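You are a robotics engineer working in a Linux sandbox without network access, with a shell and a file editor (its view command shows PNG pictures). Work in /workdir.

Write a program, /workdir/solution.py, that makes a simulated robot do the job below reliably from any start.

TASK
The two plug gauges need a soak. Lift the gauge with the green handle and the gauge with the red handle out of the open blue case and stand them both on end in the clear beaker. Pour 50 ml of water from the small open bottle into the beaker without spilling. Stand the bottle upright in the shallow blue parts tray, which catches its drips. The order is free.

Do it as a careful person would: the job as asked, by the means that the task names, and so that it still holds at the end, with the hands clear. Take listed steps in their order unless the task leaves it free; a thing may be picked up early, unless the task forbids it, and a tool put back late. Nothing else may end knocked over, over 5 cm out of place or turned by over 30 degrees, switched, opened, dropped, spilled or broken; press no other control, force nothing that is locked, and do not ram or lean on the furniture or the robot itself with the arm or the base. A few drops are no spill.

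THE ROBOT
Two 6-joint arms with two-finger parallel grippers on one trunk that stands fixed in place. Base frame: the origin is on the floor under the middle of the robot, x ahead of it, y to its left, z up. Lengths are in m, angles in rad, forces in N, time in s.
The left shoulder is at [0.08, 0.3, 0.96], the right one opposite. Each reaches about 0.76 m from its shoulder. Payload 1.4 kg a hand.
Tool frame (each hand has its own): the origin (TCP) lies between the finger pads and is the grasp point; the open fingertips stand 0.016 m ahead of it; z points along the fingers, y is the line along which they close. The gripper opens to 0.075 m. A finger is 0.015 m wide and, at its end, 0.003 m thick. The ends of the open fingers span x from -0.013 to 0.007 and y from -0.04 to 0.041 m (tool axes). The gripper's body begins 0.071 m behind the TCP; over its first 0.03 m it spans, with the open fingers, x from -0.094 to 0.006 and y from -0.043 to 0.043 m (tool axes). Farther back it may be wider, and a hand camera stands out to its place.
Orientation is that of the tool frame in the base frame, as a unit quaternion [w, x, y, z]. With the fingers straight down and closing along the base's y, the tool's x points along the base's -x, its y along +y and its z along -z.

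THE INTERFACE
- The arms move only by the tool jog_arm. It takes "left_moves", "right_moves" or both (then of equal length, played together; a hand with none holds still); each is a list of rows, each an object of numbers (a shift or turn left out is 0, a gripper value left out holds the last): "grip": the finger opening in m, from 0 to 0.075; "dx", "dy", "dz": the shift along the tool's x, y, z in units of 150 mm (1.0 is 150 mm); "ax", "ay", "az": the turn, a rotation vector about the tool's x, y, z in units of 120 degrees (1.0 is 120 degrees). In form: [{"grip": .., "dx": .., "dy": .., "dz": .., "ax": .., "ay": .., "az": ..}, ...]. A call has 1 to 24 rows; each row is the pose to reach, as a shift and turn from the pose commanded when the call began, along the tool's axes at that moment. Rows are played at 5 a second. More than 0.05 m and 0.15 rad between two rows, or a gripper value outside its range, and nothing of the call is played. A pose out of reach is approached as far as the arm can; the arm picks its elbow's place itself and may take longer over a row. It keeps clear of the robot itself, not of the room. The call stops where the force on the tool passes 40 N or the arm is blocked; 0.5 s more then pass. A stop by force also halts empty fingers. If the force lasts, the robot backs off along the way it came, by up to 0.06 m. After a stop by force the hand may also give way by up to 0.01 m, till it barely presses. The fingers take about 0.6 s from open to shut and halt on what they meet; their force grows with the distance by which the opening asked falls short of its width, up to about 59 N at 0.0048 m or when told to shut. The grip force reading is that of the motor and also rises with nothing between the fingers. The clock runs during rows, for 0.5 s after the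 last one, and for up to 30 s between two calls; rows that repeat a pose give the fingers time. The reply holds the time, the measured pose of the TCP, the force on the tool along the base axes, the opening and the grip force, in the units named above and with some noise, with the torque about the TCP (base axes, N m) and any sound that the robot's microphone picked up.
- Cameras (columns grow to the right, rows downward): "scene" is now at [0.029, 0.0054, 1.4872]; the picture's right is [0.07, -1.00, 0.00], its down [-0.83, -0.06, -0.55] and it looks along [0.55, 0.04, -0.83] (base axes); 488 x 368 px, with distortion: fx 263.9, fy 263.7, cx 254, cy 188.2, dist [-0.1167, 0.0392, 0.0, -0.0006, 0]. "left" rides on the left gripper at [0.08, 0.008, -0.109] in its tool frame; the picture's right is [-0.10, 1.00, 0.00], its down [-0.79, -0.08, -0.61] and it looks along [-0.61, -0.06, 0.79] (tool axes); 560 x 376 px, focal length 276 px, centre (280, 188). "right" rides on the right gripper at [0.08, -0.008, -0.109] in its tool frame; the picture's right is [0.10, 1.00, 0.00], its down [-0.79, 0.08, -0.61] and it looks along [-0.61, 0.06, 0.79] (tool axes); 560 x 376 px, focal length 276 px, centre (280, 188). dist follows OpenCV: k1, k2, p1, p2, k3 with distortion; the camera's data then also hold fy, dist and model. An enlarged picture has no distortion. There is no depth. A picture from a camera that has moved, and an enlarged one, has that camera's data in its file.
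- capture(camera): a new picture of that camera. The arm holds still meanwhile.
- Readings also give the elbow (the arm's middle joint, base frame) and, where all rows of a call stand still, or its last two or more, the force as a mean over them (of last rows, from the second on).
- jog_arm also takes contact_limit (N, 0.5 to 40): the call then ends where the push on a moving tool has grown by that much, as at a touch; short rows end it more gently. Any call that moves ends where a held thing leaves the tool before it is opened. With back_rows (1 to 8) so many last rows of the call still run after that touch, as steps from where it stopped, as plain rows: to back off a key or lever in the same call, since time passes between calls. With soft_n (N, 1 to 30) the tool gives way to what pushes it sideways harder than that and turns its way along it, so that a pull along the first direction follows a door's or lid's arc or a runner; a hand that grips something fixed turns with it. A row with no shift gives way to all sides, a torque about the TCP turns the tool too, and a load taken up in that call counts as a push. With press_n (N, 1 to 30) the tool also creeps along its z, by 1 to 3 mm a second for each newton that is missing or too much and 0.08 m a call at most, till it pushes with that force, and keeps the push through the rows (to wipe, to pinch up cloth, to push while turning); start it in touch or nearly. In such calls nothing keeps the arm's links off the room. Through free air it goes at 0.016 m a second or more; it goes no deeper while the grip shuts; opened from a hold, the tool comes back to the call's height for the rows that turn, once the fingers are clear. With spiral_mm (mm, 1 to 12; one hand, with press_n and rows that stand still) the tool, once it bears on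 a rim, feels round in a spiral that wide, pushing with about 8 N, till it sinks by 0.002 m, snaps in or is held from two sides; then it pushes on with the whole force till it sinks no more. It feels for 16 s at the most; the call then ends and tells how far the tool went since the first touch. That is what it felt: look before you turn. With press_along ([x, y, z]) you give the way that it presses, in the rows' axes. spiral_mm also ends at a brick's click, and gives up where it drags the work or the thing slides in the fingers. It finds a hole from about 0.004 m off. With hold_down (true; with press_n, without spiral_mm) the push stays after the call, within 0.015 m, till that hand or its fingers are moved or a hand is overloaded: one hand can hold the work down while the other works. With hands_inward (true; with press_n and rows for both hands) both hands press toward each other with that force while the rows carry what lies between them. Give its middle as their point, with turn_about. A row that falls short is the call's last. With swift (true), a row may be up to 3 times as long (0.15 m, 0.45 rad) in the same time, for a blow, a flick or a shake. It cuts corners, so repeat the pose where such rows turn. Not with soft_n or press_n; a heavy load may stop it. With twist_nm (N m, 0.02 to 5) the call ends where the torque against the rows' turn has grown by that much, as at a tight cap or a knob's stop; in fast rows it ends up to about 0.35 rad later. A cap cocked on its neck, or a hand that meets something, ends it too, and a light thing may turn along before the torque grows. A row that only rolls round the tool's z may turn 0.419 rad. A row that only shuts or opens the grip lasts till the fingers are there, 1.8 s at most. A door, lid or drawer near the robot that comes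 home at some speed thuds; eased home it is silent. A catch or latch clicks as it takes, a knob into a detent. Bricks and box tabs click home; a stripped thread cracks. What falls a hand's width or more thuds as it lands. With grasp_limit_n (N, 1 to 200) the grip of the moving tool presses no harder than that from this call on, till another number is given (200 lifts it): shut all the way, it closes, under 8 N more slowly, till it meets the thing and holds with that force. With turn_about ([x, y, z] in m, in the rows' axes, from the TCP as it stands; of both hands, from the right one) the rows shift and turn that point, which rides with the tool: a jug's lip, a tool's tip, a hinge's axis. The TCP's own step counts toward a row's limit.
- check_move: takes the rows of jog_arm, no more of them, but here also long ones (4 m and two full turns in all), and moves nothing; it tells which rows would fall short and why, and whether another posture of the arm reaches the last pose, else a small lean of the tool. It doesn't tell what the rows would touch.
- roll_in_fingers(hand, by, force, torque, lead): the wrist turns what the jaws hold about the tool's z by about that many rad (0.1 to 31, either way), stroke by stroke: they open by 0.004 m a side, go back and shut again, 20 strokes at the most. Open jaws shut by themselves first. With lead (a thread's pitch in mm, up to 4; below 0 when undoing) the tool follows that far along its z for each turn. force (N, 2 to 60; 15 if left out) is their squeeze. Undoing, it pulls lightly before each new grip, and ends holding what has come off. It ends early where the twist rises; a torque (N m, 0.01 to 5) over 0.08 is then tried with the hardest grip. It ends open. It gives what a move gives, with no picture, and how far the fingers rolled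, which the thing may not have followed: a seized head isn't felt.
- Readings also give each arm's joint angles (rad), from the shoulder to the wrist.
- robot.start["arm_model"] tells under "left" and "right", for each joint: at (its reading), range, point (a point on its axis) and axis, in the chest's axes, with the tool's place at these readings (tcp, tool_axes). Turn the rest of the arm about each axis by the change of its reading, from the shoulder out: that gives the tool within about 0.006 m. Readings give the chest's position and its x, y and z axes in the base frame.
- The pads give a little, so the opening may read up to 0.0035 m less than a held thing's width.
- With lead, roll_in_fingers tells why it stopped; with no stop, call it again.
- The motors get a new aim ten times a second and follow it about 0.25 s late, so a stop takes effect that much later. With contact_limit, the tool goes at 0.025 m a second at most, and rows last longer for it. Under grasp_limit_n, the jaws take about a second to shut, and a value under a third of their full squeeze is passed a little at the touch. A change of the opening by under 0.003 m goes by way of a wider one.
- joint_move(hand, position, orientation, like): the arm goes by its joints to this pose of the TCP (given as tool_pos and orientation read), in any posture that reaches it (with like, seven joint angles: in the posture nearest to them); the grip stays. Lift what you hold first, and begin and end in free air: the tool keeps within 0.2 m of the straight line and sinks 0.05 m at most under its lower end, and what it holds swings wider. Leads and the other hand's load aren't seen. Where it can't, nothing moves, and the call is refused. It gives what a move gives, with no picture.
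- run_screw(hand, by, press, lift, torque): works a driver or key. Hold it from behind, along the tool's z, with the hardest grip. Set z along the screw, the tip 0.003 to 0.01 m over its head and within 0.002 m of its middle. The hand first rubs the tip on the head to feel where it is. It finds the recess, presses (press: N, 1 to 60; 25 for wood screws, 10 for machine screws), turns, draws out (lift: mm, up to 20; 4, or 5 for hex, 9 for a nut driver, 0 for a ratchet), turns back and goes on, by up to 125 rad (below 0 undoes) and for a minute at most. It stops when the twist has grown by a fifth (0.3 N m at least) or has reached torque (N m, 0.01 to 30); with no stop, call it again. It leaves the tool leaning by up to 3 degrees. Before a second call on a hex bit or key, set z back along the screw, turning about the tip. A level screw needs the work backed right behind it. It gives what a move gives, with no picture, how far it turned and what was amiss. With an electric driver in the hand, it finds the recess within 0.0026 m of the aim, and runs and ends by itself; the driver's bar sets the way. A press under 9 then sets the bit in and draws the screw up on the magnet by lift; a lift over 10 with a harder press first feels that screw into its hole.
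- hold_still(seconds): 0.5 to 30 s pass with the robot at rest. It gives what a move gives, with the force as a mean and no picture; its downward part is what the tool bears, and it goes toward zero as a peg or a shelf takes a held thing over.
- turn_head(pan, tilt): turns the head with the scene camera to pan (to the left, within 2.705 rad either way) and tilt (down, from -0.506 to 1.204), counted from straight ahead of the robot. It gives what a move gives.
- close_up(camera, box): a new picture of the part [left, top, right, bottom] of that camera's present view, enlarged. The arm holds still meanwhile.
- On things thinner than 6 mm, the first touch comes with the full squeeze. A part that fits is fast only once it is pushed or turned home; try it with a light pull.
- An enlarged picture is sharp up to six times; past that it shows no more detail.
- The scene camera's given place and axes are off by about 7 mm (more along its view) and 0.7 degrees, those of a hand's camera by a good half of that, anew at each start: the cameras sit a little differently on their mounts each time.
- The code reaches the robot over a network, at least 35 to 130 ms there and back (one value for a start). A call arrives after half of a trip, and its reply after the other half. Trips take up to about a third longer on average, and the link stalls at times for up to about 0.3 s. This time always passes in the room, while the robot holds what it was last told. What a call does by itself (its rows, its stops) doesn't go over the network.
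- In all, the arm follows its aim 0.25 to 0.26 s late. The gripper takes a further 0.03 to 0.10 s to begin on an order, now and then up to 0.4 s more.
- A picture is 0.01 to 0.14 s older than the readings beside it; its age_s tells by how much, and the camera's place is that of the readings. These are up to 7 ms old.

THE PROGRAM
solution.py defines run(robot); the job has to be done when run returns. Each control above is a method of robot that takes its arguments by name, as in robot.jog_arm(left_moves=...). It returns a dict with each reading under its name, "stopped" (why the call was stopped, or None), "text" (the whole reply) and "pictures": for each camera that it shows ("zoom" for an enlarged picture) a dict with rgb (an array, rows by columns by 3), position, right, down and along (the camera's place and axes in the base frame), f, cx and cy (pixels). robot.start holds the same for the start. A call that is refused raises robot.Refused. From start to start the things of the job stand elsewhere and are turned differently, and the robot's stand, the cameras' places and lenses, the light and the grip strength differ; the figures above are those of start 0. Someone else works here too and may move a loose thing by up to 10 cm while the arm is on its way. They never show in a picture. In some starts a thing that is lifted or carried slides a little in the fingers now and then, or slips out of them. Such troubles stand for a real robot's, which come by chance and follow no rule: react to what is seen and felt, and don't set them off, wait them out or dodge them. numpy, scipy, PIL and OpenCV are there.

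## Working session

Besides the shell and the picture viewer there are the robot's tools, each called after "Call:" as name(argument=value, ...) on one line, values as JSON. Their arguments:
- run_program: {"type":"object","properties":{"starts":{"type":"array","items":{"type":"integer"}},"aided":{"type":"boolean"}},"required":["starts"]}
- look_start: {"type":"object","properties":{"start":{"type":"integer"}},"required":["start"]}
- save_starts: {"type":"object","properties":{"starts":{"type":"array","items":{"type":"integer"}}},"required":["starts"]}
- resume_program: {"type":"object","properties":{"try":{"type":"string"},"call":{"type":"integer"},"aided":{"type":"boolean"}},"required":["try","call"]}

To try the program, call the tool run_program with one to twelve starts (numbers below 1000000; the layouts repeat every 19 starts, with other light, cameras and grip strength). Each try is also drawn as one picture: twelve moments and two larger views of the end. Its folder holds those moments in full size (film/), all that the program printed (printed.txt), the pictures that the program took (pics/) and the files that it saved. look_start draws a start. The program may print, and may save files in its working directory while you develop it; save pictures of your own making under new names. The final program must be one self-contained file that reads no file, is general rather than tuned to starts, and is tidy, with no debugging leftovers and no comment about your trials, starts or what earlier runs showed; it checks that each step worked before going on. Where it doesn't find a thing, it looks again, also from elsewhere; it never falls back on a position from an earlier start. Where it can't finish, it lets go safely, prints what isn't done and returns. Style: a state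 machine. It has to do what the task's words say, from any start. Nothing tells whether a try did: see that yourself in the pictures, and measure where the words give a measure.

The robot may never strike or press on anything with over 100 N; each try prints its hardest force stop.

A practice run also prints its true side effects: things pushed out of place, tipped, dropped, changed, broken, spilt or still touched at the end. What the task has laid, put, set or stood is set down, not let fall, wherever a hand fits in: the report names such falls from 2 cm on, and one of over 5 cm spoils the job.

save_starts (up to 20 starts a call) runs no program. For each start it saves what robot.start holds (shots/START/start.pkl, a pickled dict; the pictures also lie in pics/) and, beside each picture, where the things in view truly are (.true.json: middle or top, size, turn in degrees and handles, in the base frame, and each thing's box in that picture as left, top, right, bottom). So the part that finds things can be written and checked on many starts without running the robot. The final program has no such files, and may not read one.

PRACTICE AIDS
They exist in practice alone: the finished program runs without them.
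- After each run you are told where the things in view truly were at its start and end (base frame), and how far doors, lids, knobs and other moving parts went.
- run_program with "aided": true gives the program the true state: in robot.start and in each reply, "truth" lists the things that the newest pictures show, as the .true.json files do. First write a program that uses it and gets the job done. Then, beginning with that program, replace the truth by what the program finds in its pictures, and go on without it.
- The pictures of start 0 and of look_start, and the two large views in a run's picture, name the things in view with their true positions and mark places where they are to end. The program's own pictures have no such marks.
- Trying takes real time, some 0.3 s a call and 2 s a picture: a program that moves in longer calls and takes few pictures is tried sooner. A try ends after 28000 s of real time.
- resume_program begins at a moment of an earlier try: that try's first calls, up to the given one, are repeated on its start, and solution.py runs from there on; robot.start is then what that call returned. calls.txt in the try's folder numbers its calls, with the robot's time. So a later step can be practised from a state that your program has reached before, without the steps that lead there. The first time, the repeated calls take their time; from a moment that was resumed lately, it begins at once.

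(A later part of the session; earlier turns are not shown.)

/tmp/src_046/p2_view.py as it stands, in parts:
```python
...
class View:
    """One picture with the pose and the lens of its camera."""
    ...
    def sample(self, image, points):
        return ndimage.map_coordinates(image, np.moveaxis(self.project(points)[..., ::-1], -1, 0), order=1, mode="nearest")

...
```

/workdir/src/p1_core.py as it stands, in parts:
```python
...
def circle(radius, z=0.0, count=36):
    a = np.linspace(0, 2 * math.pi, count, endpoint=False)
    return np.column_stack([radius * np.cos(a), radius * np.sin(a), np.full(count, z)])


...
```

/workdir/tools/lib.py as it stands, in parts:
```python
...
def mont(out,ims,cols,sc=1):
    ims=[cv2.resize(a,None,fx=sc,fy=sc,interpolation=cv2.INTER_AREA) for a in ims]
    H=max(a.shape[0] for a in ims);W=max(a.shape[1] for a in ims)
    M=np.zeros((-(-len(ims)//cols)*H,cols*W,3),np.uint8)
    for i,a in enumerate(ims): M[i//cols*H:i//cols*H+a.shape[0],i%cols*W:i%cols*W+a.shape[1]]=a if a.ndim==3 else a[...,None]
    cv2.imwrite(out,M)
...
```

Call:
run_program(starts=[147,148,149,150,151,152,153,154,156,159,162,165])

```text
start 147: the program ran to its end; ended at 397 s after 370 calls; force stops 0; side effects: none; picture: runs/051_start147/film.png
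truly, at the start (base frame, m): green plug gauge middle [0.491, -0.2, 0.89], turned 180.0 degrees; sample beaker middle [0.515, 0.001, 0.927], turned 42.0 degrees; red plug gauge middle [0.441, -0.2, 0.89], turned 180.0 degrees; small water bottle middle [0.488, 0.279, 0.95], turned -155.0 degrees; parts tray top [0.373, 0.2, 0.884], turned -91.0 degrees; blue parts tray middle [0.373, 0.2, 0.889], turned -91.0 degrees; water bottle cap middle [0.4, 0.4, 0.887], turned -180.0 degrees; belt emergency stop middle [0.405, 0.54, 0.961], slid to 0.0 (shut 0.0, open 0.008); belt speed dial middle [0.495, 0.54, 0.946], turned to 0.0 degrees (shut -90.0, open 90.0); gauge case catch middle [0.399, -0.178, 0.905], slid to 0.022 (shut 0.0, open 0.022); blue gauge case middle [0.469, -0.2, 0.894], turned -180.0 degrees; gauge case lid middle [0.556, -0.201, 0.971], turned to 105.0 degrees (shut 0.0, open 105.0)
truly, at the end (base frame, m): green plug gauge middle [0.513, -0.002, 0.924], turned 100.0 degrees; sample beaker middle [0.515, 0.001, 0.927], turned 42.0 degrees; red plug gauge middle [0.524, 0.017, 0.924], turned 127.0 degrees; small water bottle middle [0.376, 0.205, 0.954], turned -180.0 degrees; parts tray top [0.374, 0.2, 0.884], turned -91.0 degrees; belt emergency stop middle [0.405, 0.54, 0.961], slid to 0.0 (shut 0.0, open 0.008); water bottle cap middle [0.4, 0.4, 0.887], turned -180.0 degrees; belt speed dial middle [0.495, 0.54, 0.946], turned to 0.0 degrees (shut -90.0, open 90.0); right lane switch middle [0.495, 0.635, 0.943], turned to 0.0 degrees (shut -45.0, open 45.0); blue parts tray middle [0.374, 0.2, 0.889], turned -91.0 degrees; gauge case catch middle [0.404, -0.178, 0.905], slid to 0.022 (shut 0.0, open 0.022); left lane switch middle [0.495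, 0.715, 0.943], turned to 0.0 degrees (shut -45.0, open 45.0); blue gauge case middle [0.474, -0.2, 0.894], turned 180.0 degrees
truly, parts that move: belt emergency stop slides from 0 (shut) to 8 (open) mm: 0 at the start, 0 to 0 on the way, 0 at the end; belt speed dial turns from -90 (shut) to 90 (open) degrees: 0 at the start, 0 to 0 on the way, 0 at the end; gauge case catch slides from 0 (shut) to 22 (open) mm: 22 at the start, 22 to 22 on the way, 22 at the end; gauge case lid turns from 0 (shut) to 105 (open) degrees: 105 at the start, 105 to 105 on the way, 105 at the end; right lane switch turns from -45 (shut) to 45 (open) degrees: 0 at the start, 0 to 0 on the way, 0 at the end; left lane switch turns from -45 (shut) to 45 (open) degrees: 0 at the start, 0 to 0 on the way, 0 at the end
50 ml are in the beaker. The job is done.

start 148: the program ran to its end; ended at 395 s after 365 calls; force stops 0; side effects: none; picture: runs/051_start148/film.png
truly, at the start (base frame, m): green plug gauge middle [0.491, -0.2, 0.89], turned 180.0 degrees; sample beaker middle [0.531, 0.013, 0.927], turned 104.0 degrees; red plug gauge middle [0.441, -0.2, 0.89], turned 180.0 degrees; small water bottle middle [0.493, 0.139, 0.95], turned 125.0 degrees; parts tray top [0.39, 0.275, 0.884], turned 3.0 degrees; blue parts tray middle [0.39, 0.275, 0.889], turned 3.0 degrees; water bottle cap middle [0.4, 0.4, 0.887], turned -180.0 degrees; belt emergency stop middle [0.405, 0.54, 0.961], slid to 0.0 (shut 0.0, open 0.008); belt speed dial middle [0.495, 0.54, 0.946], turned to 0.0 degrees (shut -90.0, open 90.0); gauge case catch middle [0.399, -0.178, 0.905], slid to 0.022 (shut 0.0, open 0.022); blue gauge case middle [0.469, -0.2, 0.894], turned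 -180.0 degrees; right lane switch middle [0.495, 0.635, 0.943], turned to 0.0 degrees (shut -45.0, open 45.0); gauge case lid middle [0.556, -0.201, 0.971], turned to 105.0 degrees (shut 0.0, open 105.0)
truly, at the end (base frame, m): green plug gauge middle [0.528, 0.013, 0.924], turned 128.0 degrees; sample beaker middle [0.531, 0.013, 0.927], turned 104.0 degrees; red plug gauge middle [0.537, 0.033, 0.924], turned 128.0 degrees; small water bottle middle [0.388, 0.292, 0.954], turned 57.0 degrees; parts tray top [0.394, 0.273, 0.884], turned 3.0 degrees; belt emergency stop middle [0.405, 0.54, 0.961], slid to 0.0 (shut 0.0, open 0.008); water bottle cap middle [0.4, 0.4, 0.887], turned -180.0 degrees; belt speed dial middle [0.495, 0.54, 0.946], turned to 0.0 degrees (shut -90.0, open 90.0); blue parts tray middle [0.394, 0.273, 0.889], turned 3.0 degrees; right lane switch middle [0.495, 0.635, 0.943], turned to 0.0 degrees (shut -45.0, open 45.0); left lane switch middle [0.495, 0.715, 0.943], turned to 0.0 degrees (shut -45.0, open 45.0); gauge case catch middle [0.403, -0.177, 0.905], slid to 0.022 (shut 0.0, open 0.022); blue gauge case middle [0.473, -0.199, 0.894], turned 180.0 degrees
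truly, parts that move: belt emergency stop slides from 0 (shut) to 8 (open) mm: 0 at the start, 0 to 0 on the way, 0 at the end; belt speed dial turns from -90 (shut) to 90 (open) degrees: 0 at the start, 0 to 0 on the way, 0 at the end; gauge case catch slides from 0 (shut) to 22 (open) mm: 22 at the start, 22 to 22 on the way, 22 at the end; right lane switch turns from -45 (shut) to 45 (open) degrees: 0 at the start, 0 to 0 on the way, 0 at the end; gauge case lid turns from 0 (shut) to 105 (open) degrees: 105 at the start, 105 to 105 on the way, 105 at the end; left lane switch turns from -45 (shut) to 45 (open) degrees: 0 at the start, 0 to 0 on the way, 0 at the end
48 ml are in the beaker. The job is done.

start 149: the program ran to its end; ended at 506 s after 476 calls; force stops 0; side effects: none; picture: runs/051_start149/film.png
truly, at the start (base frame, m): green plug gauge middle [0.541, -0.2, 0.89], turned 180.0 degrees; sample beaker middle [0.554, -0.009, 0.927], turned -134.0 degrees; red plug gauge middle [0.491, -0.2, 0.89], turned 180.0 degrees; small water bottle middle [0.569, 0.278, 0.95], turned -98.0 degrees; parts tray top [0.529, 0.147, 0.884], turned -11.0 degrees; gauge case catch middle [0.449, -0.178, 0.905], slid to 0.022 (shut 0.0, open 0.022); blue gauge case middle [0.519, -0.2, 0.894], turned -180.0 degrees; blue parts tray middle [0.529, 0.147, 0.889], turned -11.0 degrees; gauge case lid middle [0.606, -0.201, 0.971], turned to 105.0 degrees (shut 0.0, open 105.0); right lane switch middle [0.545, 0.635, 0.943], turned to 0.0 degrees (shut -45.0, open 45.0)
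truly, at the end (base frame, m): green plug gauge middle [0.543, -0.009, 0.924], turned -179.0 degrees; sample beaker middle [0.548, -0.006, 0.927], turned -136.0 degrees; red plug gauge middle [0.561, 0.002, 0.924], turned 93.0 degrees; small water bottle middle [0.537, 0.143, 0.954], turned -137.0 degrees; parts tray top [0.532, 0.146, 0.884], turned -11.0 degrees; belt emergency stop middle [0.455, 0.54, 0.961], slid to 0.0 (shut 0.0, open 0.008); water bottle cap middle [0.45, 0.4, 0.887], turned -180.0 degrees; belt speed dial middle [0.545, 0.54, 0.946], turned to 0.0 degrees (shut -90.0, open 90.0); right lane switch middle [0.545, 0.635, 0.943], turned to 0.0 degrees (shut -45.0, open 45.0); gauge case catch middle [0.452, -0.178, 0.905], slid to 0.022 (shut 0.0, open 0.022); left lane switch middle [0.545, 0.715, 0.943], turned to 0.0 degrees (shut -45.0, open 45.0)
truly, parts that move: gauge case catch slides from 0 (shut) to 22 (open) mm: 22 at the start, 22 to 22 on the way, 22 at the end; gauge case lid turns from 0 (shut) to 105 (open) degrees: 105 at the start, 105 to 105 on the way, 105 at the end; right lane switch turns from -45 (shut) to 45 (open) degrees: 0 at the start, 0 to 0 on the way, 0 at the end; belt emergency stop slides from 0 (shut) to 8 (open) mm: 0 at the start, 0 to 0 on the way, 0 at the end; belt speed dial turns from -90 (shut) to 90 (open) degrees: 0 at the start, 0 to 0 on the way, 0 at the end; left lane switch turns from -45 (shut) to 45 (open) degrees: 0 at the start, 0 to 0 on the way, 0 at the end
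Setback in 'stand the red gauge': the gauge's handle slipped out of the fingers
Setback in 'look round': the left arm stopped short: stopped in row 1 (right hand): the held thing left the tool; the commanded pose is now the measured one
Setback in 'stand the red gauge': the right arm stopped short: stopped in row 11 (right hand): the held thing left the tool; the commanded pose is now the measured one
50 ml are in the beaker. The job is done.

start 150: the program ran to its end; ended at 394 s after 351 calls; force stops 0; side effects: none; picture: runs/051_start150/film.png
truly, at the start (base frame, m): green plug gauge middle [0.541, -0.15, 0.89], turned 180.0 degrees; sample beaker middle [0.552, 0.027, 0.927], turned 94.0 degrees; red plug gauge middle [0.491, -0.15, 0.89], turned 180.0 degrees; small water bottle middle [0.468, 0.308, 0.95], turned 7.0 degrees; parts tray top [0.429, 0.16, 0.884], turned 163.0 degrees; blue parts tray middle [0.429, 0.16, 0.889], turned 163.0 degrees; water bottle cap middle [0.45, 0.45, 0.887], turned -180.0 degrees; gauge case catch middle [0.449, -0.128, 0.905], slid to 0.022 (shut 0.0, open 0.022); blue gauge case middle [0.519, -0.15, 0.894], turned -180.0 degrees; gauge case lid middle [0.606, -0.151, 0.971], turned to 105.0 degrees (shut 0.0, open 105.0); belt speed dial middle [0.545, 0.59, 0.946], turned to 0.0 degrees (shut -90.0, open 90.0)
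truly, at the end (base frame, m): green plug gauge middle [0.552, 0.028, 0.924], turned 135.0 degrees; sample beaker middle [0.554, 0.027, 0.927], turned 97.0 degrees; red plug gauge middle [0.562, 0.043, 0.924], turned 107.0 degrees; small water bottle middle [0.434, 0.162, 0.954], turned -24.0 degrees; parts tray top [0.431, 0.159, 0.884], turned 163.0 degrees; water bottle cap middle [0.45, 0.45, 0.887], turned -180.0 degrees; belt emergency stop middle [0.455, 0.59, 0.961], slid to 0.0 (shut 0.0, open 0.008); belt speed dial middle [0.545, 0.59, 0.946], turned to 0.0 degrees (shut -90.0, open 90.0); right lane switch middle [0.545, 0.685, 0.943], turned to 0.0 degrees (shut -45.0, open 45.0); blue parts tray middle [0.431, 0.159, 0.889], turned 163.0 degrees; gauge case catch middle [0.451, -0.127, 0.905], slid to 0.022 (shut 0.0, open 0.022)
truly, parts that move: gauge case catch slides from 0 (shut) to 22 (open) mm: 22 at the start, 22 to 22 on the way, 22 at the end; gauge case lid turns from 0 (shut) to 105 (open) degrees: 105 at the start, 104.8 to 105 on the way, 105 at the end; belt speed dial turns from -90 (shut) to 90 (open) degrees: 0 at the start, 0 to 0 on the way, 0 at the end; belt emergency stop slides from 0 (shut) to 8 (open) mm: 0 at the start, 0 to 0 on the way, 0 at the end; right lane switch turns from -45 (shut) to 45 (open) degrees: 0 at the start, 0 to 0 on the way, 0 at the end; left lane switch turns from -45 (shut) to 45 (open) degrees: 0 at the start, 0 to 0 on the way, 0 at the end
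48 ml are in the beaker. The job is done.

start 151: the program ran to its end; ended at 426 s after 379 calls; force stops 0; side effects: none; picture: runs/051_start151/film.png
truly, at the start (base frame, m): green plug gauge middle [0.541, -0.15, 0.89], turned 180.0 degrees; sample beaker middle [0.552, 0.065, 0.927], turned -107.0 degrees; red plug gauge middle [0.491, -0.15, 0.89], turned 180.0 degrees; small water bottle middle [0.575, 0.16, 0.95], turned -31.0 degrees; parts tray top [0.431, 0.211, 0.884], turned -108.0 degrees; blue parts tray middle [0.431, 0.211, 0.889], turned -108.0 degrees; water bottle cap middle [0.45, 0.45, 0.887], turned -180.0 degrees; gauge case catch middle [0.449, -0.128, 0.905], slid to 0.022 (shut 0.0, open 0.022); blue gauge case middle [0.519, -0.15, 0.894], turned -180.0 degrees; gauge case lid middle [0.606, -0.151, 0.971], turned to 105.0 degrees (shut 0.0, open 105.0); belt speed dial middle [0.545, 0.59, 0.946], turned to 0.0 degrees (shut -90.0, open 90.0)
truly, at the end (base frame, m): green plug gauge middle [0.555, 0.058, 0.924], turned 157.0 degrees; sample beaker middle [0.552, 0.065, 0.927], turned -107.0 degrees; red plug gauge middle [0.562, 0.081, 0.924], turned 105.0 degrees; small water bottle middle [0.44, 0.206, 0.954], turned -39.0 degrees; parts tray top [0.433, 0.21, 0.884], turned -108.0 degrees; water bottle cap middle [0.45, 0.45, 0.887], turned -180.0 degrees; belt emergency stop middle [0.455, 0.59, 0.961], slid to 0.0 (shut 0.0, open 0.008); belt speed dial middle [0.545, 0.59, 0.946], turned to 0.0 degrees (shut -90.0, open 90.0); blue parts tray middle [0.433, 0.21, 0.889], turned -108.0 degrees; right lane switch middle [0.545, 0.685, 0.943], turned to 0.0 degrees (shut -45.0, open 45.0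)
truly, parts that move: gauge case catch slides from 0 (shut) to 22 (open) mm: 22 at the start, 22 to 22 on the way, 22 at the end; gauge case lid turns from 0 (shut) to 105 (open) degrees: 105 at the start, 105 to 105 on the way, 105 at the end; belt speed dial turns from -90 (shut) to 90 (open) degrees: 0 at the start, 0 to 0 on the way, 0 at the end; right lane switch turns from -45 (shut) to 45 (open) degrees: 0 at the start, 0 to 0 on the way, 0 at the end; belt emergency stop slides from 0 (shut) to 8 (open) mm: 0 at the start, 0 to 0 on the way, 0 at the end; left lane switch turns from -45 (shut) to 45 (open) degrees: 0 at the start, 0 to 0 on the way, 0 at the end
48 ml are in the beaker. The job is done.

start 152: the program ran to its end; ended at 390 s after 338 calls; force stops 0; side effects: none; picture: runs/051_start152/film.png
truly, at the start (base frame, m): green plug gauge middle [0.541, -0.15, 0.89], turned 180.0 degrees; sample beaker middle [0.528, -0.005, 0.927], turned 151.0 degrees; red plug gauge middle [0.491, -0.15, 0.89], turned 180.0 degrees; small water bottle middle [0.583, 0.173, 0.95], turned 91.0 degrees; parts tray top [0.429, 0.25, 0.884], turned 97.0 degrees; blue parts tray middle [0.429, 0.25, 0.889], turned 97.0 degrees; water bottle cap middle [0.45, 0.45, 0.887], turned -180.0 degrees; gauge case catch middle [0.449, -0.128, 0.905], slid to 0.022 (shut 0.0, open 0.022); blue gauge case middle [0.519, -0.15, 0.894], turned -180.0 degrees; gauge case lid middle [0.606, -0.151, 0.971], turned to 105.0 degrees (shut 0.0, open 105.0); belt speed dial middle [0.545, 0.59, 0.946], turned to 0.0 degrees (shut -90.0, open 90.0)
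truly, at the end (base frame, m): green plug gauge middle [0.518, -0.007, 0.924], turned 128.0 degrees; sample beaker middle [0.527, -0.005, 0.927], turned 151.0 degrees; red plug gauge middle [0.531, 0.012, 0.924], turned 127.0 degrees; small water bottle middle [0.426, 0.245, 0.954], turned 7.0 degrees; parts tray top [0.431, 0.248, 0.884], turned 97.0 degrees; water bottle cap middle [0.45, 0.45, 0.887], turned -180.0 degrees; belt emergency stop middle [0.455, 0.59, 0.961], slid to 0.0 (shut 0.0, open 0.008); blue parts tray middle [0.431, 0.248, 0.889], turned 97.0 degrees; belt speed dial middle [0.545, 0.59, 0.946], turned to 0.0 degrees (shut -90.0, open 90.0); right lane switch middle [0.545, 0.685, 0.943], turned to 0.0 degrees (shut -45.0, open 45.0); gauge case catch middle [0.449, -0.128, 0.905], slid to 0.022 (shut 0.0, open 0.022)
truly, parts that move: gauge case catch slides from 0 (shut) to 22 (open) mm: 22 at the start, 22 to 22 on the way, 22 at the end; gauge case lid turns from 0 (shut) to 105 (open) degrees: 105 at the start, 105 to 105 on the way, 105 at the end; belt speed dial turns from -90 (shut) to 90 (open) degrees: 0 at the start, 0 to 0 on the way, 0 at the end; belt emergency stop slides from 0 (shut) to 8 (open) mm: 0 at the start, 0 to 0 on the way, 0 at the end; right lane switch turns from -45 (shut) to 45 (open) degrees: 0 at the start, 0 to 0 on the way, 0 at the end
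48 ml are in the beaker. The job is done.

start 153: the program ran to its end; ended at 427 s after 367 calls; force stops 0; side effects: none; picture: runs/051_start153/film.png
truly, at the start (base frame, m): green plug gauge middle [0.541, -0.15, 0.89], turned 180.0 degrees; sample beaker middle [0.46, 0.067, 0.927], turned -81.0 degrees; red plug gauge middle [0.491, -0.15, 0.89], turned 180.0 degrees; small water bottle middle [0.579, 0.091, 0.95], turned -14.0 degrees; parts tray top [0.43, 0.208, 0.884], turned 173.0 degrees; blue parts tray middle [0.43, 0.208, 0.889], turned 173.0 degrees; water bottle cap middle [0.45, 0.45, 0.887], turned -180.0 degrees; gauge case catch middle [0.449, -0.128, 0.905], slid to 0.022 (shut 0.0, open 0.022); blue gauge case middle [0.519, -0.15, 0.894], turned -180.0 degrees; belt emergency stop middle [0.455, 0.59, 0.961], slid to 0.0 (shut 0.0, open 0.008); gauge case lid middle [0.606, -0.151, 0.971], turned to 105.0 degrees (shut 0.0, open 105.0); belt speed dial middle [0.545, 0.59, 0.946], turned to 0.0 degrees (shut -90.0, open 90.0)
truly, at the end (base frame, m): green plug gauge middle [0.456, 0.071, 0.924], turned 162.0 degrees; sample beaker middle [0.453, 0.07, 0.927], turned -86.0 degrees; red plug gauge middle [0.467, 0.08, 0.924], turned 97.0 degrees; small water bottle middle [0.433, 0.221, 0.954], turned -15.0 degrees; parts tray top [0.43, 0.208, 0.884], turned 173.0 degrees; belt emergency stop middle [0.455, 0.59, 0.961], slid to 0.0 (shut 0.0, open 0.008); water bottle cap middle [0.45, 0.45, 0.887], turned -180.0 degrees; belt speed dial middle [0.545, 0.59, 0.946], turned to 0.0 degrees (shut -90.0, open 90.0); blue parts tray middle [0.43, 0.208, 0.889], turned 173.0 degrees; right lane switch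 middle [0.545, 0.685, 0.943], turned to 0.0 degrees (shut -45.0, open 45.0)
truly, parts that move: gauge case catch slides from 0 (shut) to 22 (open) mm: 22 at the start, 22 to 22 on the way, 22 at the end; belt emergency stop slides from 0 (shut) to 8 (open) mm: 0 at the start, 0 to 0 on the way, 0 at the end; gauge case lid turns from 0 (shut) to 105 (open) degrees: 105 at the start, 105 to 105 on the way, 105 at the end; belt speed dial turns from -90 (shut) to 90 (open) degrees: 0 at the start, 0 to 0 on the way, 0 at the end; right lane switch turns from -45 (shut) to 45 (open) degrees: 0 at the start, 0 to 0 on the way, 0 at the end; left lane switch turns from -45 (shut) to 45 (open) degrees: 0 at the start, 0 to 0 on the way, 0 at the end
48 ml are in the beaker. The job is done.

start 154: the program ran to its end; ended at 398 s after 370 calls; force stops 0; side effects: none; picture: runs/051_start154/film.png
truly, at the start (base frame, m): green plug gauge middle [0.541, -0.15, 0.89], turned 180.0 degrees; sample beaker middle [0.474, 0.017, 0.927], turned 145.0 degrees; red plug gauge middle [0.491, -0.15, 0.89], turned 180.0 degrees; small water bottle middle [0.596, 0.241, 0.95], turned -150.0 degrees; parts tray top [0.436, 0.249, 0.884], turned 21.0 degrees; blue parts tray middle [0.436, 0.249, 0.889], turned 21.0 degrees; water bottle cap middle [0.45, 0.45, 0.887], turned -180.0 degrees; gauge case catch middle [0.449, -0.128, 0.905], slid to 0.022 (shut 0.0, open 0.022); blue gauge case middle [0.519, -0.15, 0.894], turned -180.0 degrees; gauge case lid middle [0.606, -0.151, 0.971], turned to 105.0 degrees (shut 0.0, open 105.0); belt speed dial middle [0.545, 0.59, 0.946], turned to 0.0 degrees (shut -90.0, open 90.0)
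truly, at the end (base frame, m): green plug gauge middle [0.471, 0.017, 0.924], turned 130.0 degrees; sample beaker middle [0.474, 0.017, 0.927], turned 145.0 degrees; red plug gauge middle [0.488, 0.03, 0.924], turned 102.0 degrees; small water bottle middle [0.441, 0.241, 0.954], turned 117.0 degrees; parts tray top [0.439, 0.248, 0.884], turned 21.0 degrees; water bottle cap middle [0.45, 0.45, 0.887], turned -180.0 degrees; belt emergency stop middle [0.455, 0.59, 0.961], slid to 0.0 (shut 0.0, open 0.008); blue parts tray middle [0.439, 0.248, 0.889], turned 21.0 degrees; belt speed dial middle [0.545, 0.59, 0.946], turned to 0.0 degrees (shut -90.0, open 90.0); right lane switch middle [0.545, 0.685, 0.943], turned to 0.0 degrees (shut -45.0, open 45.0)
truly, parts that move: gauge case catch slides from 0 (shut) to 22 (open) mm: 22 at the start, 22 to 22 on the way, 22 at the end; gauge case lid turns from 0 (shut) to 105 (open) degrees: 105 at the start, 105 to 105 on the way, 105 at the end; belt speed dial turns from -90 (shut) to 90 (open) degrees: 0 at the start, 0 to 0 on the way, 0 at the end; belt emergency stop slides from 0 (shut) to 8 (open) mm: 0 at the start, 0 to 0 on the way, 0 at the end; right lane switch turns from -45 (shut) to 45 (open) degrees: 0 at the start, 0 to 0 on the way, 0 at the end; left lane switch turns from -45 (shut) to 45 (open) degrees: 0 at the start, 0 to 0 on the way, 0 at the end
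48 ml are in the beaker. The job is done.

start 156: the program ran to its end; ended at 405 s after 383 calls; force stops 0; side effects: none; picture: runs/051_start156/film.png
truly, at the start (base frame, m): green plug gauge middle [0.591, -0.2, 0.89], turned 180.0 degrees; sample beaker middle [0.61, 0.029, 0.927], turned -43.0 degrees; red plug gauge middle [0.541, -0.2, 0.89], turned 180.0 degrees; small water bottle middle [0.615, 0.133, 0.95], turned -118.0 degrees; parts tray top [0.461, 0.14, 0.884], turned 84.0 degrees; blue parts tray middle [0.461, 0.14, 0.889], turned 84.0 degrees; gauge case catch middle [0.499, -0.178, 0.905], slid to 0.022 (shut 0.0, open 0.022); blue gauge case middle [0.569, -0.2, 0.894], turned -180.0 degrees; belt emergency stop middle [0.505, 0.54, 0.961], slid to 0.0 (shut 0.0, open 0.008); gauge case lid middle [0.656, -0.201, 0.971], turned to 105.0 degrees (shut 0.0, open 105.0); belt speed dial middle [0.595, 0.54, 0.946], turned to 0.0 degrees (shut -90.0, open 90.0); right lane switch middle [0.595, 0.635, 0.943], turned to 0.0 degrees (shut -45.0, open 45.0)
truly, at the end (base frame, m): green plug gauge middle [0.612, 0.028, 0.924], turned 156.0 degrees; sample beaker middle [0.609, 0.03, 0.927], turned -43.0 degrees; red plug gauge middle [0.623, 0.04, 0.924], turned 94.0 degrees; small water bottle middle [0.464, 0.138, 0.954], turned -166.0 degrees; parts tray top [0.465, 0.138, 0.884], turned 84.0 degrees; belt emergency stop middle [0.505, 0.54, 0.961], slid to 0.0 (shut 0.0, open 0.008); water bottle cap middle [0.5, 0.4, 0.887], turned -180.0 degrees; belt speed dial middle [0.595, 0.54, 0.946], turned to 0.0 degrees (shut -90.0, open 90.0); right lane switch middle [0.595, 0.635, 0.943], turned to 0.0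 degrees (shut -45.0, open 45.0); gauge case catch middle [0.5, -0.178, 0.905], slid to 0.022 (shut 0.0, open 0.022)
truly, parts that move: gauge case catch slides from 0 (shut) to 22 (open) mm: 22 at the start, 22 to 22 on the way, 22 at the end; belt emergency stop slides from 0 (shut) to 8 (open) mm: 0 at the start, 0 to 0 on the way, 0 at the end; gauge case lid turns from 0 (shut) to 105 (open) degrees: 105 at the start, 105 to 105 on the way, 105 at the end; belt speed dial turns from -90 (shut) to 90 (open) degrees: 0 at the start, 0 to 0 on the way, 0 at the end; right lane switch turns from -45 (shut) to 45 (open) degrees: 0 at the start, 0 to 0 on the way, 0 at the end; left lane switch turns from -45 (shut) to 45 (open) degrees: 0 at the start, 0 to 0 on the way, 0 at the end
49 ml are in the beaker. The job is done.

start 159: the program ran to its end; ended at 815 s after 744 calls; force stops 0; side effects: none; picture: runs/051_start159/film.png
truly, at the start (base frame, m): green plug gauge middle [0.541, -0.15, 0.89], turned 180.0 degrees; sample beaker middle [0.514, 0.028, 0.927], turned -173.0 degrees; red plug gauge middle [0.491, -0.15, 0.89], turned 180.0 degrees; small water bottle middle [0.608, 0.267, 0.95], turned -166.0 degrees; parts tray top [0.435, 0.218, 0.884], turned 84.0 degrees; blue parts tray middle [0.435, 0.218, 0.889], turned 84.0 degrees; water bottle cap middle [0.45, 0.45, 0.887], turned -180.0 degrees; gauge case catch middle [0.449, -0.128, 0.905], slid to 0.022 (shut 0.0, open 0.022); blue gauge case middle [0.519, -0.15, 0.894], turned -180.0 degrees; belt emergency stop middle [0.455, 0.59, 0.961], slid to 0.0 (shut 0.0, open 0.008); gauge case lid middle [0.606, -0.151, 0.971], turned to 105.0 degrees (shut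 0.0, open 105.0); belt speed dial middle [0.545, 0.59, 0.946], turned to 0.0 degrees (shut -90.0, open 90.0)
truly, at the end (base frame, m): green plug gauge middle [0.507, 0.028, 0.924], turned 130.0 degrees; sample beaker middle [0.514, 0.028, 0.927], turned -173.0 degrees; red plug gauge middle [0.523, 0.042, 0.924], turned 106.0 degrees; small water bottle middle [0.443, 0.219, 0.954], turned 173.0 degrees; parts tray top [0.435, 0.218, 0.884], turned 84.0 degrees; belt emergency stop middle [0.455, 0.59, 0.961], slid to 0.0 (shut 0.0, open 0.008); water bottle cap middle [0.45, 0.45, 0.887], turned -180.0 degrees; belt speed dial middle [0.545, 0.59, 0.946], turned to 0.0 degrees (shut -90.0, open 90.0); blue parts tray middle [0.435, 0.218, 0.889], turned 84.0 degrees; right lane switch middle [0.545, 0.685, 0.943], turned to 0.0 degrees (shut -45.0, open 45.0); gauge case catch middle [0.449, -0.128, 0.905], slid to 0.022 (shut 0.0, open 0.022)
truly, parts that move: gauge case catch slides from 0 (shut) to 22 (open) mm: 22 at the start, 22 to 22 on the way, 22 at the end; belt emergency stop slides from 0 (shut) to 8 (open) mm: 0 at the start, 0 to 0 on the way, 0 at the end; gauge case lid turns from 0 (shut) to 105 (open) degrees: 105 at the start, 105 to 105 on the way, 105 at the end; belt speed dial turns from -90 (shut) to 90 (open) degrees: 0 at the start, 0 to 0 on the way, 0 at the end; right lane switch turns from -45 (shut) to 45 (open) degrees: 0 at the start, 0 to 0 on the way, 0 at the end; left lane switch turns from -45 (shut) to 45 (open) degrees: 0 at the start, 0 to 0 on the way, 0 at the end
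Setback in 'look round': not found: tray
Setback in 'look round': not found: tray
Setback in 'look round': not found: tray
Setback in 'look round': not found: tray
Setback in 'look round': not found: tray
Setback in 'look round': not found: tray
Setback in 'look round': not found: tray
Setback in 'look round': not found: tray
Setback in 'look round': not found: tray
Setback in 'look round': not found: tray
Setback in 'look round': not found: tray
Setback in 'look round': not found: tray
Setback in 'look round': not found: tray
Setback in 'look round': not found: tray
Setback in 'look round': not found: tray
Setback in 'look round': not found: tray
Setback in 'look round': not found: tray
Setback in 'look round': not found: tray
Setback in 'look round': not found: tray
51 ml are in the beaker. The job is done.

start 162: the program ran to its end; ended at 468 s after 401 calls; force stops 0; side effects: none; picture: runs/051_start162/film.png
truly, at the start (base frame, m): green plug gauge middle [0.591, -0.1, 0.89], turned 180.0 degrees; sample beaker middle [0.574, 0.095, 0.927], turned -62.0 degrees; red plug gauge middle [0.541, -0.1, 0.89], turned 180.0 degrees; small water bottle middle [0.575, 0.377, 0.95], turned 160.0 degrees; parts tray top [0.465, 0.241, 0.884], turned 176.0 degrees; blue parts tray middle [0.465, 0.241, 0.889], turned 176.0 degrees; water bottle cap middle [0.5, 0.5, 0.887], turned -180.0 degrees; gauge case catch middle [0.499, -0.078, 0.905], slid to 0.022 (shut 0.0, open 0.022); blue gauge case middle [0.569, -0.1, 0.894], turned -180.0 degrees; belt emergency stop middle [0.505, 0.64, 0.961], slid to 0.0 (shut 0.0, open 0.008); gauge case lid middle [0.656, -0.101, 0.971], turned to 105.0 degrees (shut 0.0, open 105.0); belt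 speed dial middle [0.595, 0.64, 0.946], turned to 0.0 degrees (shut -90.0, open 90.0)
truly, at the end (base frame, m): green plug gauge middle [0.573, 0.09, 0.924], turned 172.0 degrees; sample beaker middle [0.578, 0.092, 0.927], turned -64.0 degrees; red plug gauge middle [0.59, 0.104, 0.924], turned 111.0 degrees; small water bottle middle [0.476, 0.229, 0.954], turned 93.0 degrees; parts tray top [0.466, 0.241, 0.884], turned 176.0 degrees; water bottle cap middle [0.5, 0.5, 0.887], turned -180.0 degrees; belt emergency stop middle [0.505, 0.64, 0.961], slid to 0.0 (shut 0.0, open 0.008); blue parts tray middle [0.466, 0.241, 0.889], turned 176.0 degrees; belt speed dial middle [0.595, 0.64, 0.946], turned to 0.0 degrees (shut -90.0, open 90.0)
truly, parts that move: gauge case catch slides from 0 (shut) to 22 (open) mm: 22 at the start, 22 to 22 on the way, 22 at the end; belt emergency stop slides from 0 (shut) to 8 (open) mm: 0 at the start, 0 to 0 on the way, 0 at the end; gauge case lid turns from 0 (shut) to 105 (open) degrees: 105 at the start, 105 to 105 on the way, 105 at the end; belt speed dial turns from -90 (shut) to 90 (open) degrees: 0 at the start, 0 to 0 on the way, 0 at the end; right lane switch turns from -45 (shut) to 45 (open) degrees: 0 at the start, 0 to 0 on the way, 0 at the end
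Setback in 'stand the red gauge': the cameras do not both see the gauge over the beaker
50 ml are in the beaker. The job is done.

start 165: the program ran to its end; ended at 520 s after 505 calls; force stops 0; side effects: none; picture: runs/051_start165/film.png
truly, at the start (base frame, m): green plug gauge middle [0.541, -0.1, 0.89], turned 180.0 degrees; sample beaker middle [0.601, 0.108, 0.927], turned -99.0 degrees; red plug gauge middle [0.491, -0.1, 0.89], turned 180.0 degrees; small water bottle middle [0.605, 0.271, 0.95], turned -53.0 degrees; parts tray top [0.458, 0.126, 0.884], turned -163.0 degrees; blue parts tray middle [0.458, 0.126, 0.889], turned -163.0 degrees; water bottle cap middle [0.45, 0.5, 0.887], turned -180.0 degrees; gauge case catch middle [0.449, -0.078, 0.905], slid to 0.022 (shut 0.0, open 0.022); blue gauge case middle [0.519, -0.1, 0.894], turned -180.0 degrees; gauge case lid middle [0.606, -0.101, 0.971], turned to 105.0 degrees (shut 0.0, open 105.0); belt emergency stop middle [0.455, 0.64, 0.961], slid to 0.0 (shut 0.0, open 0.008); belt speed dial middle [0.545, 0.64, 0.946], turned to 0.0 degrees (shut -90.0, open 90.0)
truly, at the end (base frame, m): green plug gauge middle [0.597, 0.105, 0.924], turned 113.0 degrees; sample beaker middle [0.601, 0.108, 0.927], turned -99.0 degrees; red plug gauge middle [0.616, 0.115, 0.924], turned 101.0 degrees; small water bottle middle [0.464, 0.133, 0.954], turned -112.0 degrees; parts tray top [0.46, 0.125, 0.884], turned -162.0 degrees; water bottle cap middle [0.45, 0.5, 0.887], turned -180.0 degrees; belt emergency stop middle [0.455, 0.64, 0.961], slid to 0.0 (shut 0.0, open 0.008); belt speed dial middle [0.545, 0.64, 0.946], turned to 0.0 degrees (shut -90.0, open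 90.0); right lane switch middle [0.545, 0.735, 0.943], turned to 0.0 degrees (shut -45.0, open 45.0)
truly, parts that move: gauge case catch slides from 0 (shut) to 22 (open) mm: 22 at the start, 22 to 22 on the way, 22 at the end; gauge case lid turns from 0 (shut) to 105 (open) degrees: 105 at the start, 105 to 105 on the way, 105 at the end; belt emergency stop slides from 0 (shut) to 8 (open) mm: 0 at the start, 0 to 0 on the way, 0 at the end; belt speed dial turns from -90 (shut) to 90 (open) degrees: 0 at the start, 0 to 0 on the way, 0 at the end; right lane switch turns from -45 (shut) to 45 (open) degrees: 0 at the start, 0 to 0 on the way, 0 at the end
Setback in 'stand the green gauge': a pose is out of the right arm's reach
Setback in 'stand the green gauge': the cameras do not both see the gauge over the beaker
Setback in 'stand the green gauge': the gauge is not where it should be
48 ml are in the beaker. The job is done.
```

```bash
cd /workdir; python /tmp/b1.py $(ls runs | grep ^051); cp view/a.png view/b.png; grep -n "def find_tray" -B2 -A42 src/p3_find.py; grep -n "def paint" -A22 src/p2_view.py; ls runs/051_start159/pics | grep -c png; ls runs/051_start159/pics | grep png | tr '\n' ' ' | sed 's/.png//g; s/_scene/S/g; s/_zoom/z/g; s/_left/L/g; s/_right/R/g' | cut -c1-1500
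```

```text
57-
58-
59:def find_tray(view, case):
60-    red, green, blue = cv2.split(np.log(cv2.GaussianBlur(view.rgb, (0, 0), 0.6) + 8))
61-    light = green - np.median(green)
62-    tint = np.clip(np.minimum.reduce([(green - red) / 0.12 - 0.35, (blue - green) / 0.05 + 2.5, light / 0.3 + 1]), 0, 1)
63-    fits = []
64-    for patch in blobs(tint > 0.5, 3):
65-        middle, length, width, yaw = flat_box(view, patch, BENCH_Z + TRAY_SIZE[2] / 2)
66-        if on_bench(middle) and 0.1 < length < 0.2 and 0.07 < width < 0.15 and flat_distance(middle, case.p) > 0.1:
67-            fits += [fit_outline(view, tint, silhouette(TRAY), standing(middle, yaw + extra), (0.02, 0.02, 0, 0, 0, 0.3), (6, 3))
68-                     for extra in (0, 90)]
69-    return best_of(fits, 0.55)
70-
71-
72-def fit_case(view, guess):
73-    paint, outline = view.paint("case"), silhouette(*CASE_SHAPE)
74-    pose = fit_outline(view, paint, outline, guess, (0.02, 0.02, 0.008, 0, 0, 0.2), (12, 6, 3, 2)).pose
75-    return at_bench_height(view, pose, 0.012)
76-
77-
78-def find_case(view):
79-    """The pose in which the open case best covers a patch of its colour; None if it covers none well."""
80-    def cover(pose, patch):
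81-        covered = view.mask(*(placed(part, pose) for part in CASE_SHAPE))
82-        return Fit(pose, 2 * covered[tuple(patch.T.astype(int)[::-1])].sum() / (covered.sum() + len(patch)))
83-
84-    fits = []
85-    for patch in blobs(ndimage.binary_fill_holes(view.paint("case") > 0.5), 3)[:3]:
86-        middle = view.at_height(patch.mean(axis=0), BENCH_Z + 0.052)
87-        if on_bench(middle) and len(patch) * view.pixel_size(middle) ** 2 > 0.012:
88-            guesses = [cover(standing(middle - 0.045 * level(yaw), yaw), patch) for yaw in range(0, 360, 20)]
89-            fits += [cover(fit_case(view, guess.pose), patch) for guess in sorted(guesses, key=lambda fit: fit.share)[-3:]]
90-    return best_of(fits, 0.75)
91-
92-
93-def label_outline(view, pose):
94-    """The outline of the side of the bottle's label that faces the camera."""
95-    eye = relative(view.pose.p, pose)
96-    half = math.degrees(math.acos(min(BOTTLE_RADIUS / math.hypot(*eye[:2]), 0.9)))
97-    arc = np.array([BOTTLE_RADIUS * level(heading_of(eye) + a) for a in np.linspace(-half, half, 25)])
98-    return traced(view, pose, np.r_[arc + LABEL_SPAN[0] * UP, arc[::-1] + LABEL_SPAN[1] * UP])
99-
100-
101-def spot_bottles(view):
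88:    def paint(self, colour):
89-        """How surely each pixel has one of the job's colours, from 0 to 1."""
90-        hue, sat, value = cv2.split(cv2.cvtColor(cv2.GaussianBlur(self.rgb, (0, 0), 0.6), cv2.COLOR_RGB2HSV))
91-        middle, width, least = COLOURS[colour]
92-        off = np.abs((hue - middle + 180) % 360 - 180)
93-        return np.clip(np.minimum.reduce([(width - off) / 12, (sat - least) / 0.2, (value - 22) / 16]) + 0.5, 0, 1)
94-
95-
96-class Camera:
97-    """The head's camera, or that of an arm's hand."""
98-
99-    def __init__(self, link, name, arm=None):
100-        self.link, self.name, self.arm = link, name, arm
101-        self.misfit = np.zeros(3)
102-        self.wide = None
103-
104-    def view(self, picture):
105-        view = View(picture)
106-        if self.arm is not None:
107-            view.pose = composed(self.arm.pose, shifted(seen_from(self.arm.read_pose, view.pose), self.misfit))
108-        return view
109-
110-    def look(self):
341
000L 000R 000S 003L 005L 009R 011R 016S 017z 018z 019z 020z 021z 023S 025S 027L 032R 037S 038z 039z 040z 041z 042z 044S 046S 048L 053R 058S 059z 060z 061z 062z 063z 065S 067S 069L 074R 079S 080z 081z 082z 083z 084z 086S 088S 090L 095R 100S 101z 102z 103z 104z 105z 107S 109S 111L 116R 121S 122z 123z 124z 125z 126z 128S 130S 132L 137R 142S 143z 144z 145z 146z 147z 149S 151S 153L 158R 162S 163z 164z 165z 166z 167z 169S 171S 173L 178R 182S 183z 184z 185z 186z 187z 189S 191S 193L 198R 202S 203z 204z 205z 206z 207z 209S 211S 213L 218R 222S 223z 224z 225z 226z 227z 229S 231S 232z 234S 235L 237L 242L 246L 250S 251L 257L 258z 259L 263S 264z 265L 268z 269L 272z 273L 276z 277L 281z 282L 285z 286L 289z 290L 293z 295z 298z 299L 302z 304z 306z 308z 310z 312z 313L 316z 319z 321z 323z 325z 327z 328L 331z 333z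 335z 337z 339z 341z 342L 346z 348z 350z 354S 355z 356z 357z 358z 360S 362S 364R 369S 370z 371z 372z 373z 375S 377S 379R 384S 385z 386z 387z 388z 390S 392S 394R 399S 400z 401z 402z 403z 405S 407S 409R 414S 415z 416z 417z 418z 420S 422S 424R 429S 430z 431z 432z 433z 435S 437S 439R 444S 445z 446z 447z 448z 450S 452S 454R 459S 460z 461z 462z 463z 465S 467S 469R 474S 475z 476z 477z 478z 480S 482S 484R 489S 490z 491z 492z 493z 495S 497S 499z 502L 503S 505L 506S 516S 522S 523z 524z 525z 526z 527z 529S 531S 533L 536z 538S 539z 540z 542S 546R 551R 563R 572R 573S 590R 600R 603S 604L 605z 606z 607L 608z 609z 613R 614S 615z 616z 619R 620S 621z 622z 625S 626z 627z 642S 643z 644z 645z 646z 647z 649S 
```

View /workdir/view/b.png

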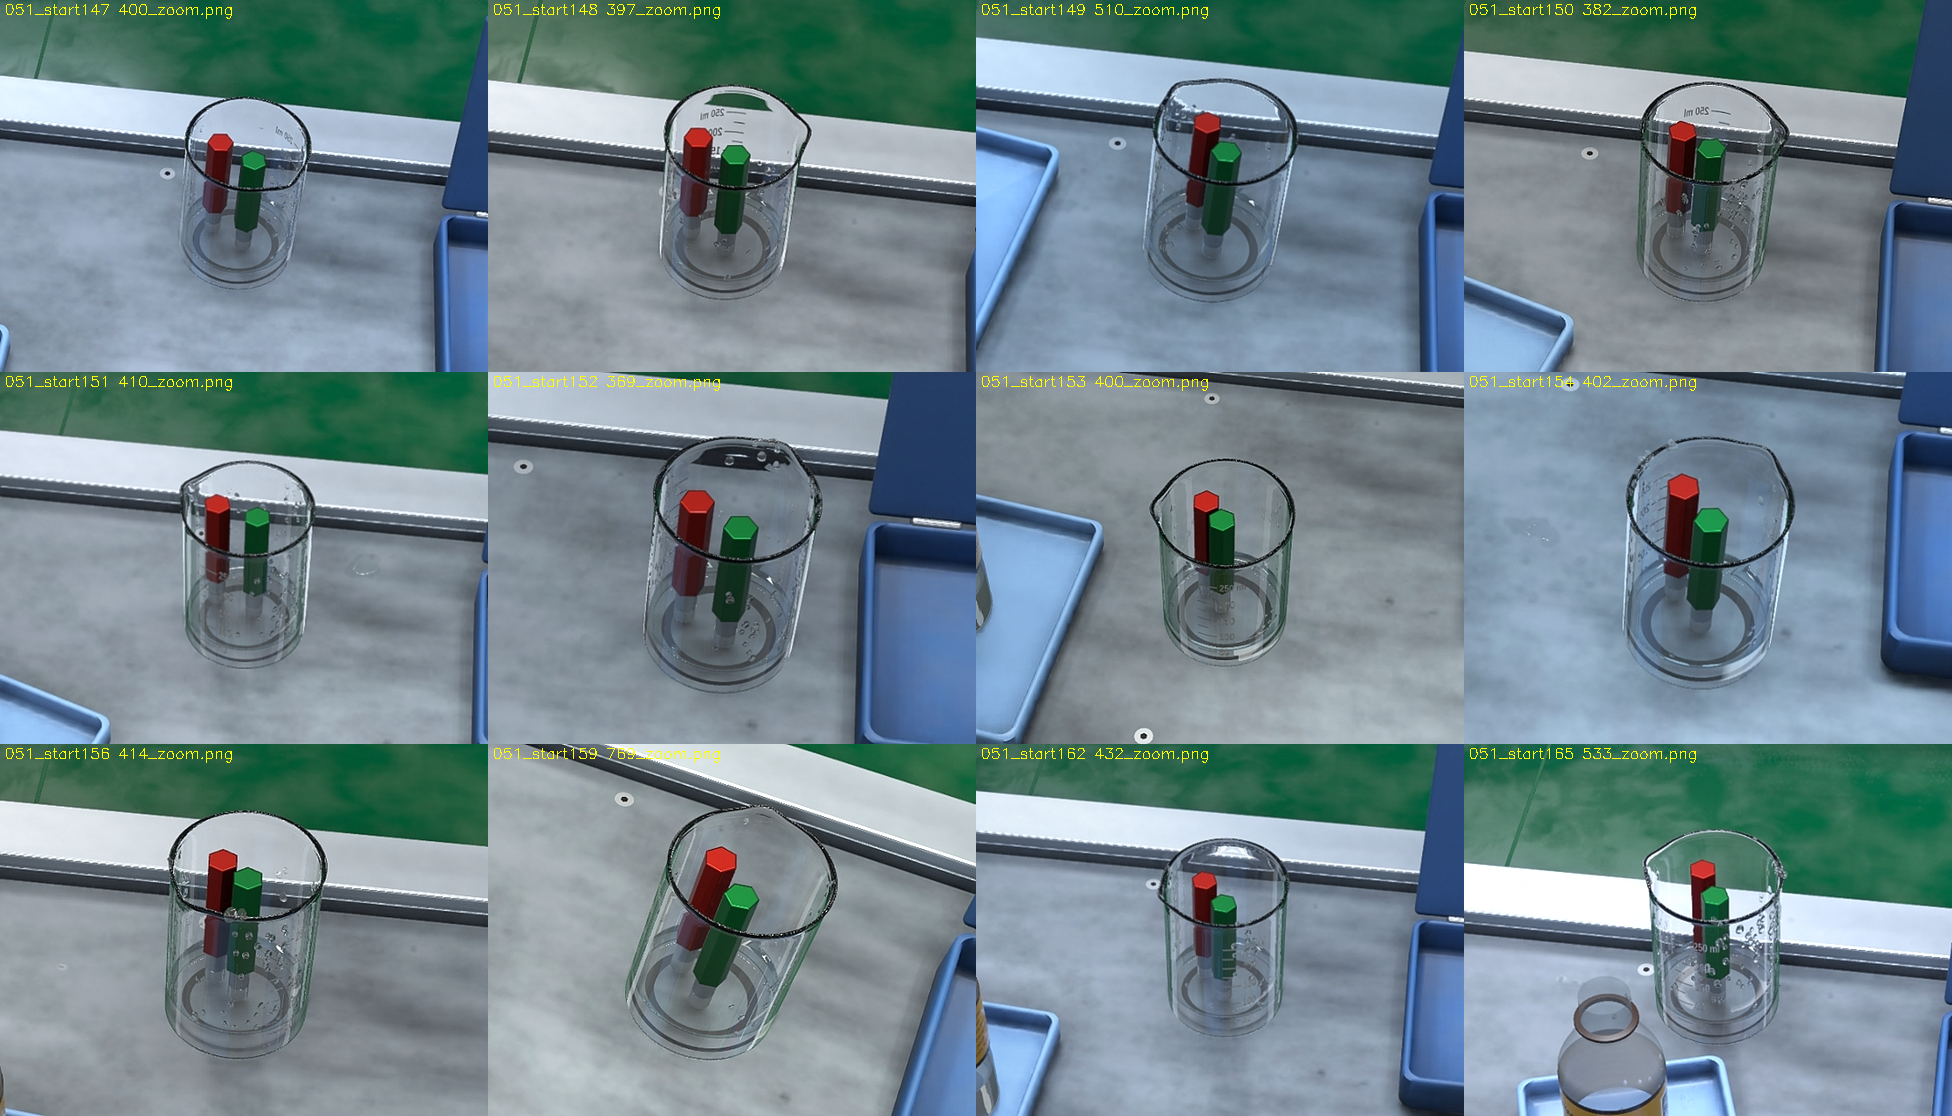

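```bash
cd /workdir; cat runs/051_start159/pics/016_scene.json | head -c 600; echo; sed -n 1,36p src/p2_view.py; cat > /tmp/t1.py <<'E'
import sys; sys.path.insert(0,'/workdir/tools')
from lib import *
def load(p):
    d=json.load(open(p[:-4]+'.json')); d['rgb']=cv2.imread(p)[...,::-1]; return View(d)
if __name__=='__main__':
    ims=[];ts=[]
    for n in ('016_scene','019_zoom','025_scene'):
        view=load(f'/workdir/runs/051_start159/pics/{n}.png')
        red, green, blue = cv2.split(np.log(cv2.GaussianBlur(view.rgb, (0, 0), 0.6) + 8))
        light = green - np.median(green)
        tint = np.clip(np.minimum.reduce([(green - red) / 0.12 - 0.35, (blue - green) / 0.05 + 2.5, light / 0.3 + 1]), 0, 1)
        ims.append(np.clip(view.rgb[...,::-1],0,255).astype(np.uint8)); ts.append((255*tint).astype(np.uint8))
        for nm,p in (('tray',(.435,.218,.884)),('bench',(.42,.05,.88)),('bench2',(.54,.2,.88))):
            P=circle(.02)+p
            print(n,nm,[round(float(np.median(view.sample(c,P))),3) for c in (green-red,blue-green,light)])
    mont('/workdir/view/a.png',ims+ts,3)
E
python /tmp/t1.py
```

```text
{"position": [0.0337, 0.0119, 1.4936], "right": [0.1472, -0.9891, 0.0], "down": [-0.7748, -0.1153, -0.6217], "along": [0.6149, 0.0915, -0.7833], "f": 283.4, "cx": 254.0, "cy": 188.2, "fy": 283.2, "dist": [-0.1167, 0.0392, 0.0, -0.0006, 0], "model": "radial", "age_s": 0.041}


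# ------------------------------------------------------------------------------------------------------------ seeing

# Hue and its half width in degrees, and the least saturation.
COLOURS = {"label": (38, 13, 0.4), "faint label": (38, 15, 0.2), "red": (-5, 22, 0.27), "green": (143, 32, 0.27),
           "case": (216, 20, 0.3)}


def white_balanced(rgb):
    pixels = rgb[::4, ::4].reshape(-1, 3)
    most = pixels.max(axis=1)
    grey = pixels[(most > 60) & (most < 235) & (pixels.min(axis=1) > 0.7 * most)]
    return rgb if len(grey) < 300 else rgb / np.median(grey / grey.mean(axis=1, keepdims=True), axis=0)


class View:
    """One picture with the pose and the lens of its camera."""

    def __init__(self, picture):
        self.rgb = white_balanced(np.asarray(picture["rgb"], np.float32))
        self.size = np.array(self.rgb.shape[1::-1])
        axes = np.column_stack([picture["right"], picture["down"], picture["along"]])
        self.pose = Pose(np.array(picture["position"]), Rotation.from_matrix(axes).as_matrix())
        self.focal = np.array([picture["f"], picture.get("fy", picture["f"])], float)
        self.centre = np.array([picture["cx"], picture["cy"]]) - 0.5
        self.dist = np.array(picture.get("dist", np.zeros(5)), float)

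    def bend(self, flat):
        k1, k2, p1, p2, k3 = self.dist
        x, y = flat[..., 0], flat[..., 1]
        r2 = x * x + y * y
        scale = 1 + r2 * (k1 + r2 * (k2 + r2 * k3))
        return np.stack([x * scale + 2 * p1 * x * y + p2 * (r2 + 2 * x * x),
                         y * scale + 2 * p2 * x * y + p1 * (r2 + 2 * y * y)], axis=-1)

016_scene tray [0.079, -0.028, 0.941]
016_scene bench [-0.008, -0.015, 0.88]
016_scene bench2 [-0.005, -0.008, 0.672]
019_zoom tray [0.16, 0.101, 0.646]
019_zoom bench [-0.009, -0.016, 0.532]
019_zoom bench2 [-0.01, -0.01, 0.328]
025_scene tray [0.093, -0.023, 0.912]
025_scene bench [0.002, -0.01, 0.831]
025_scene bench2 [0.0, -0.005, 0.667]
```

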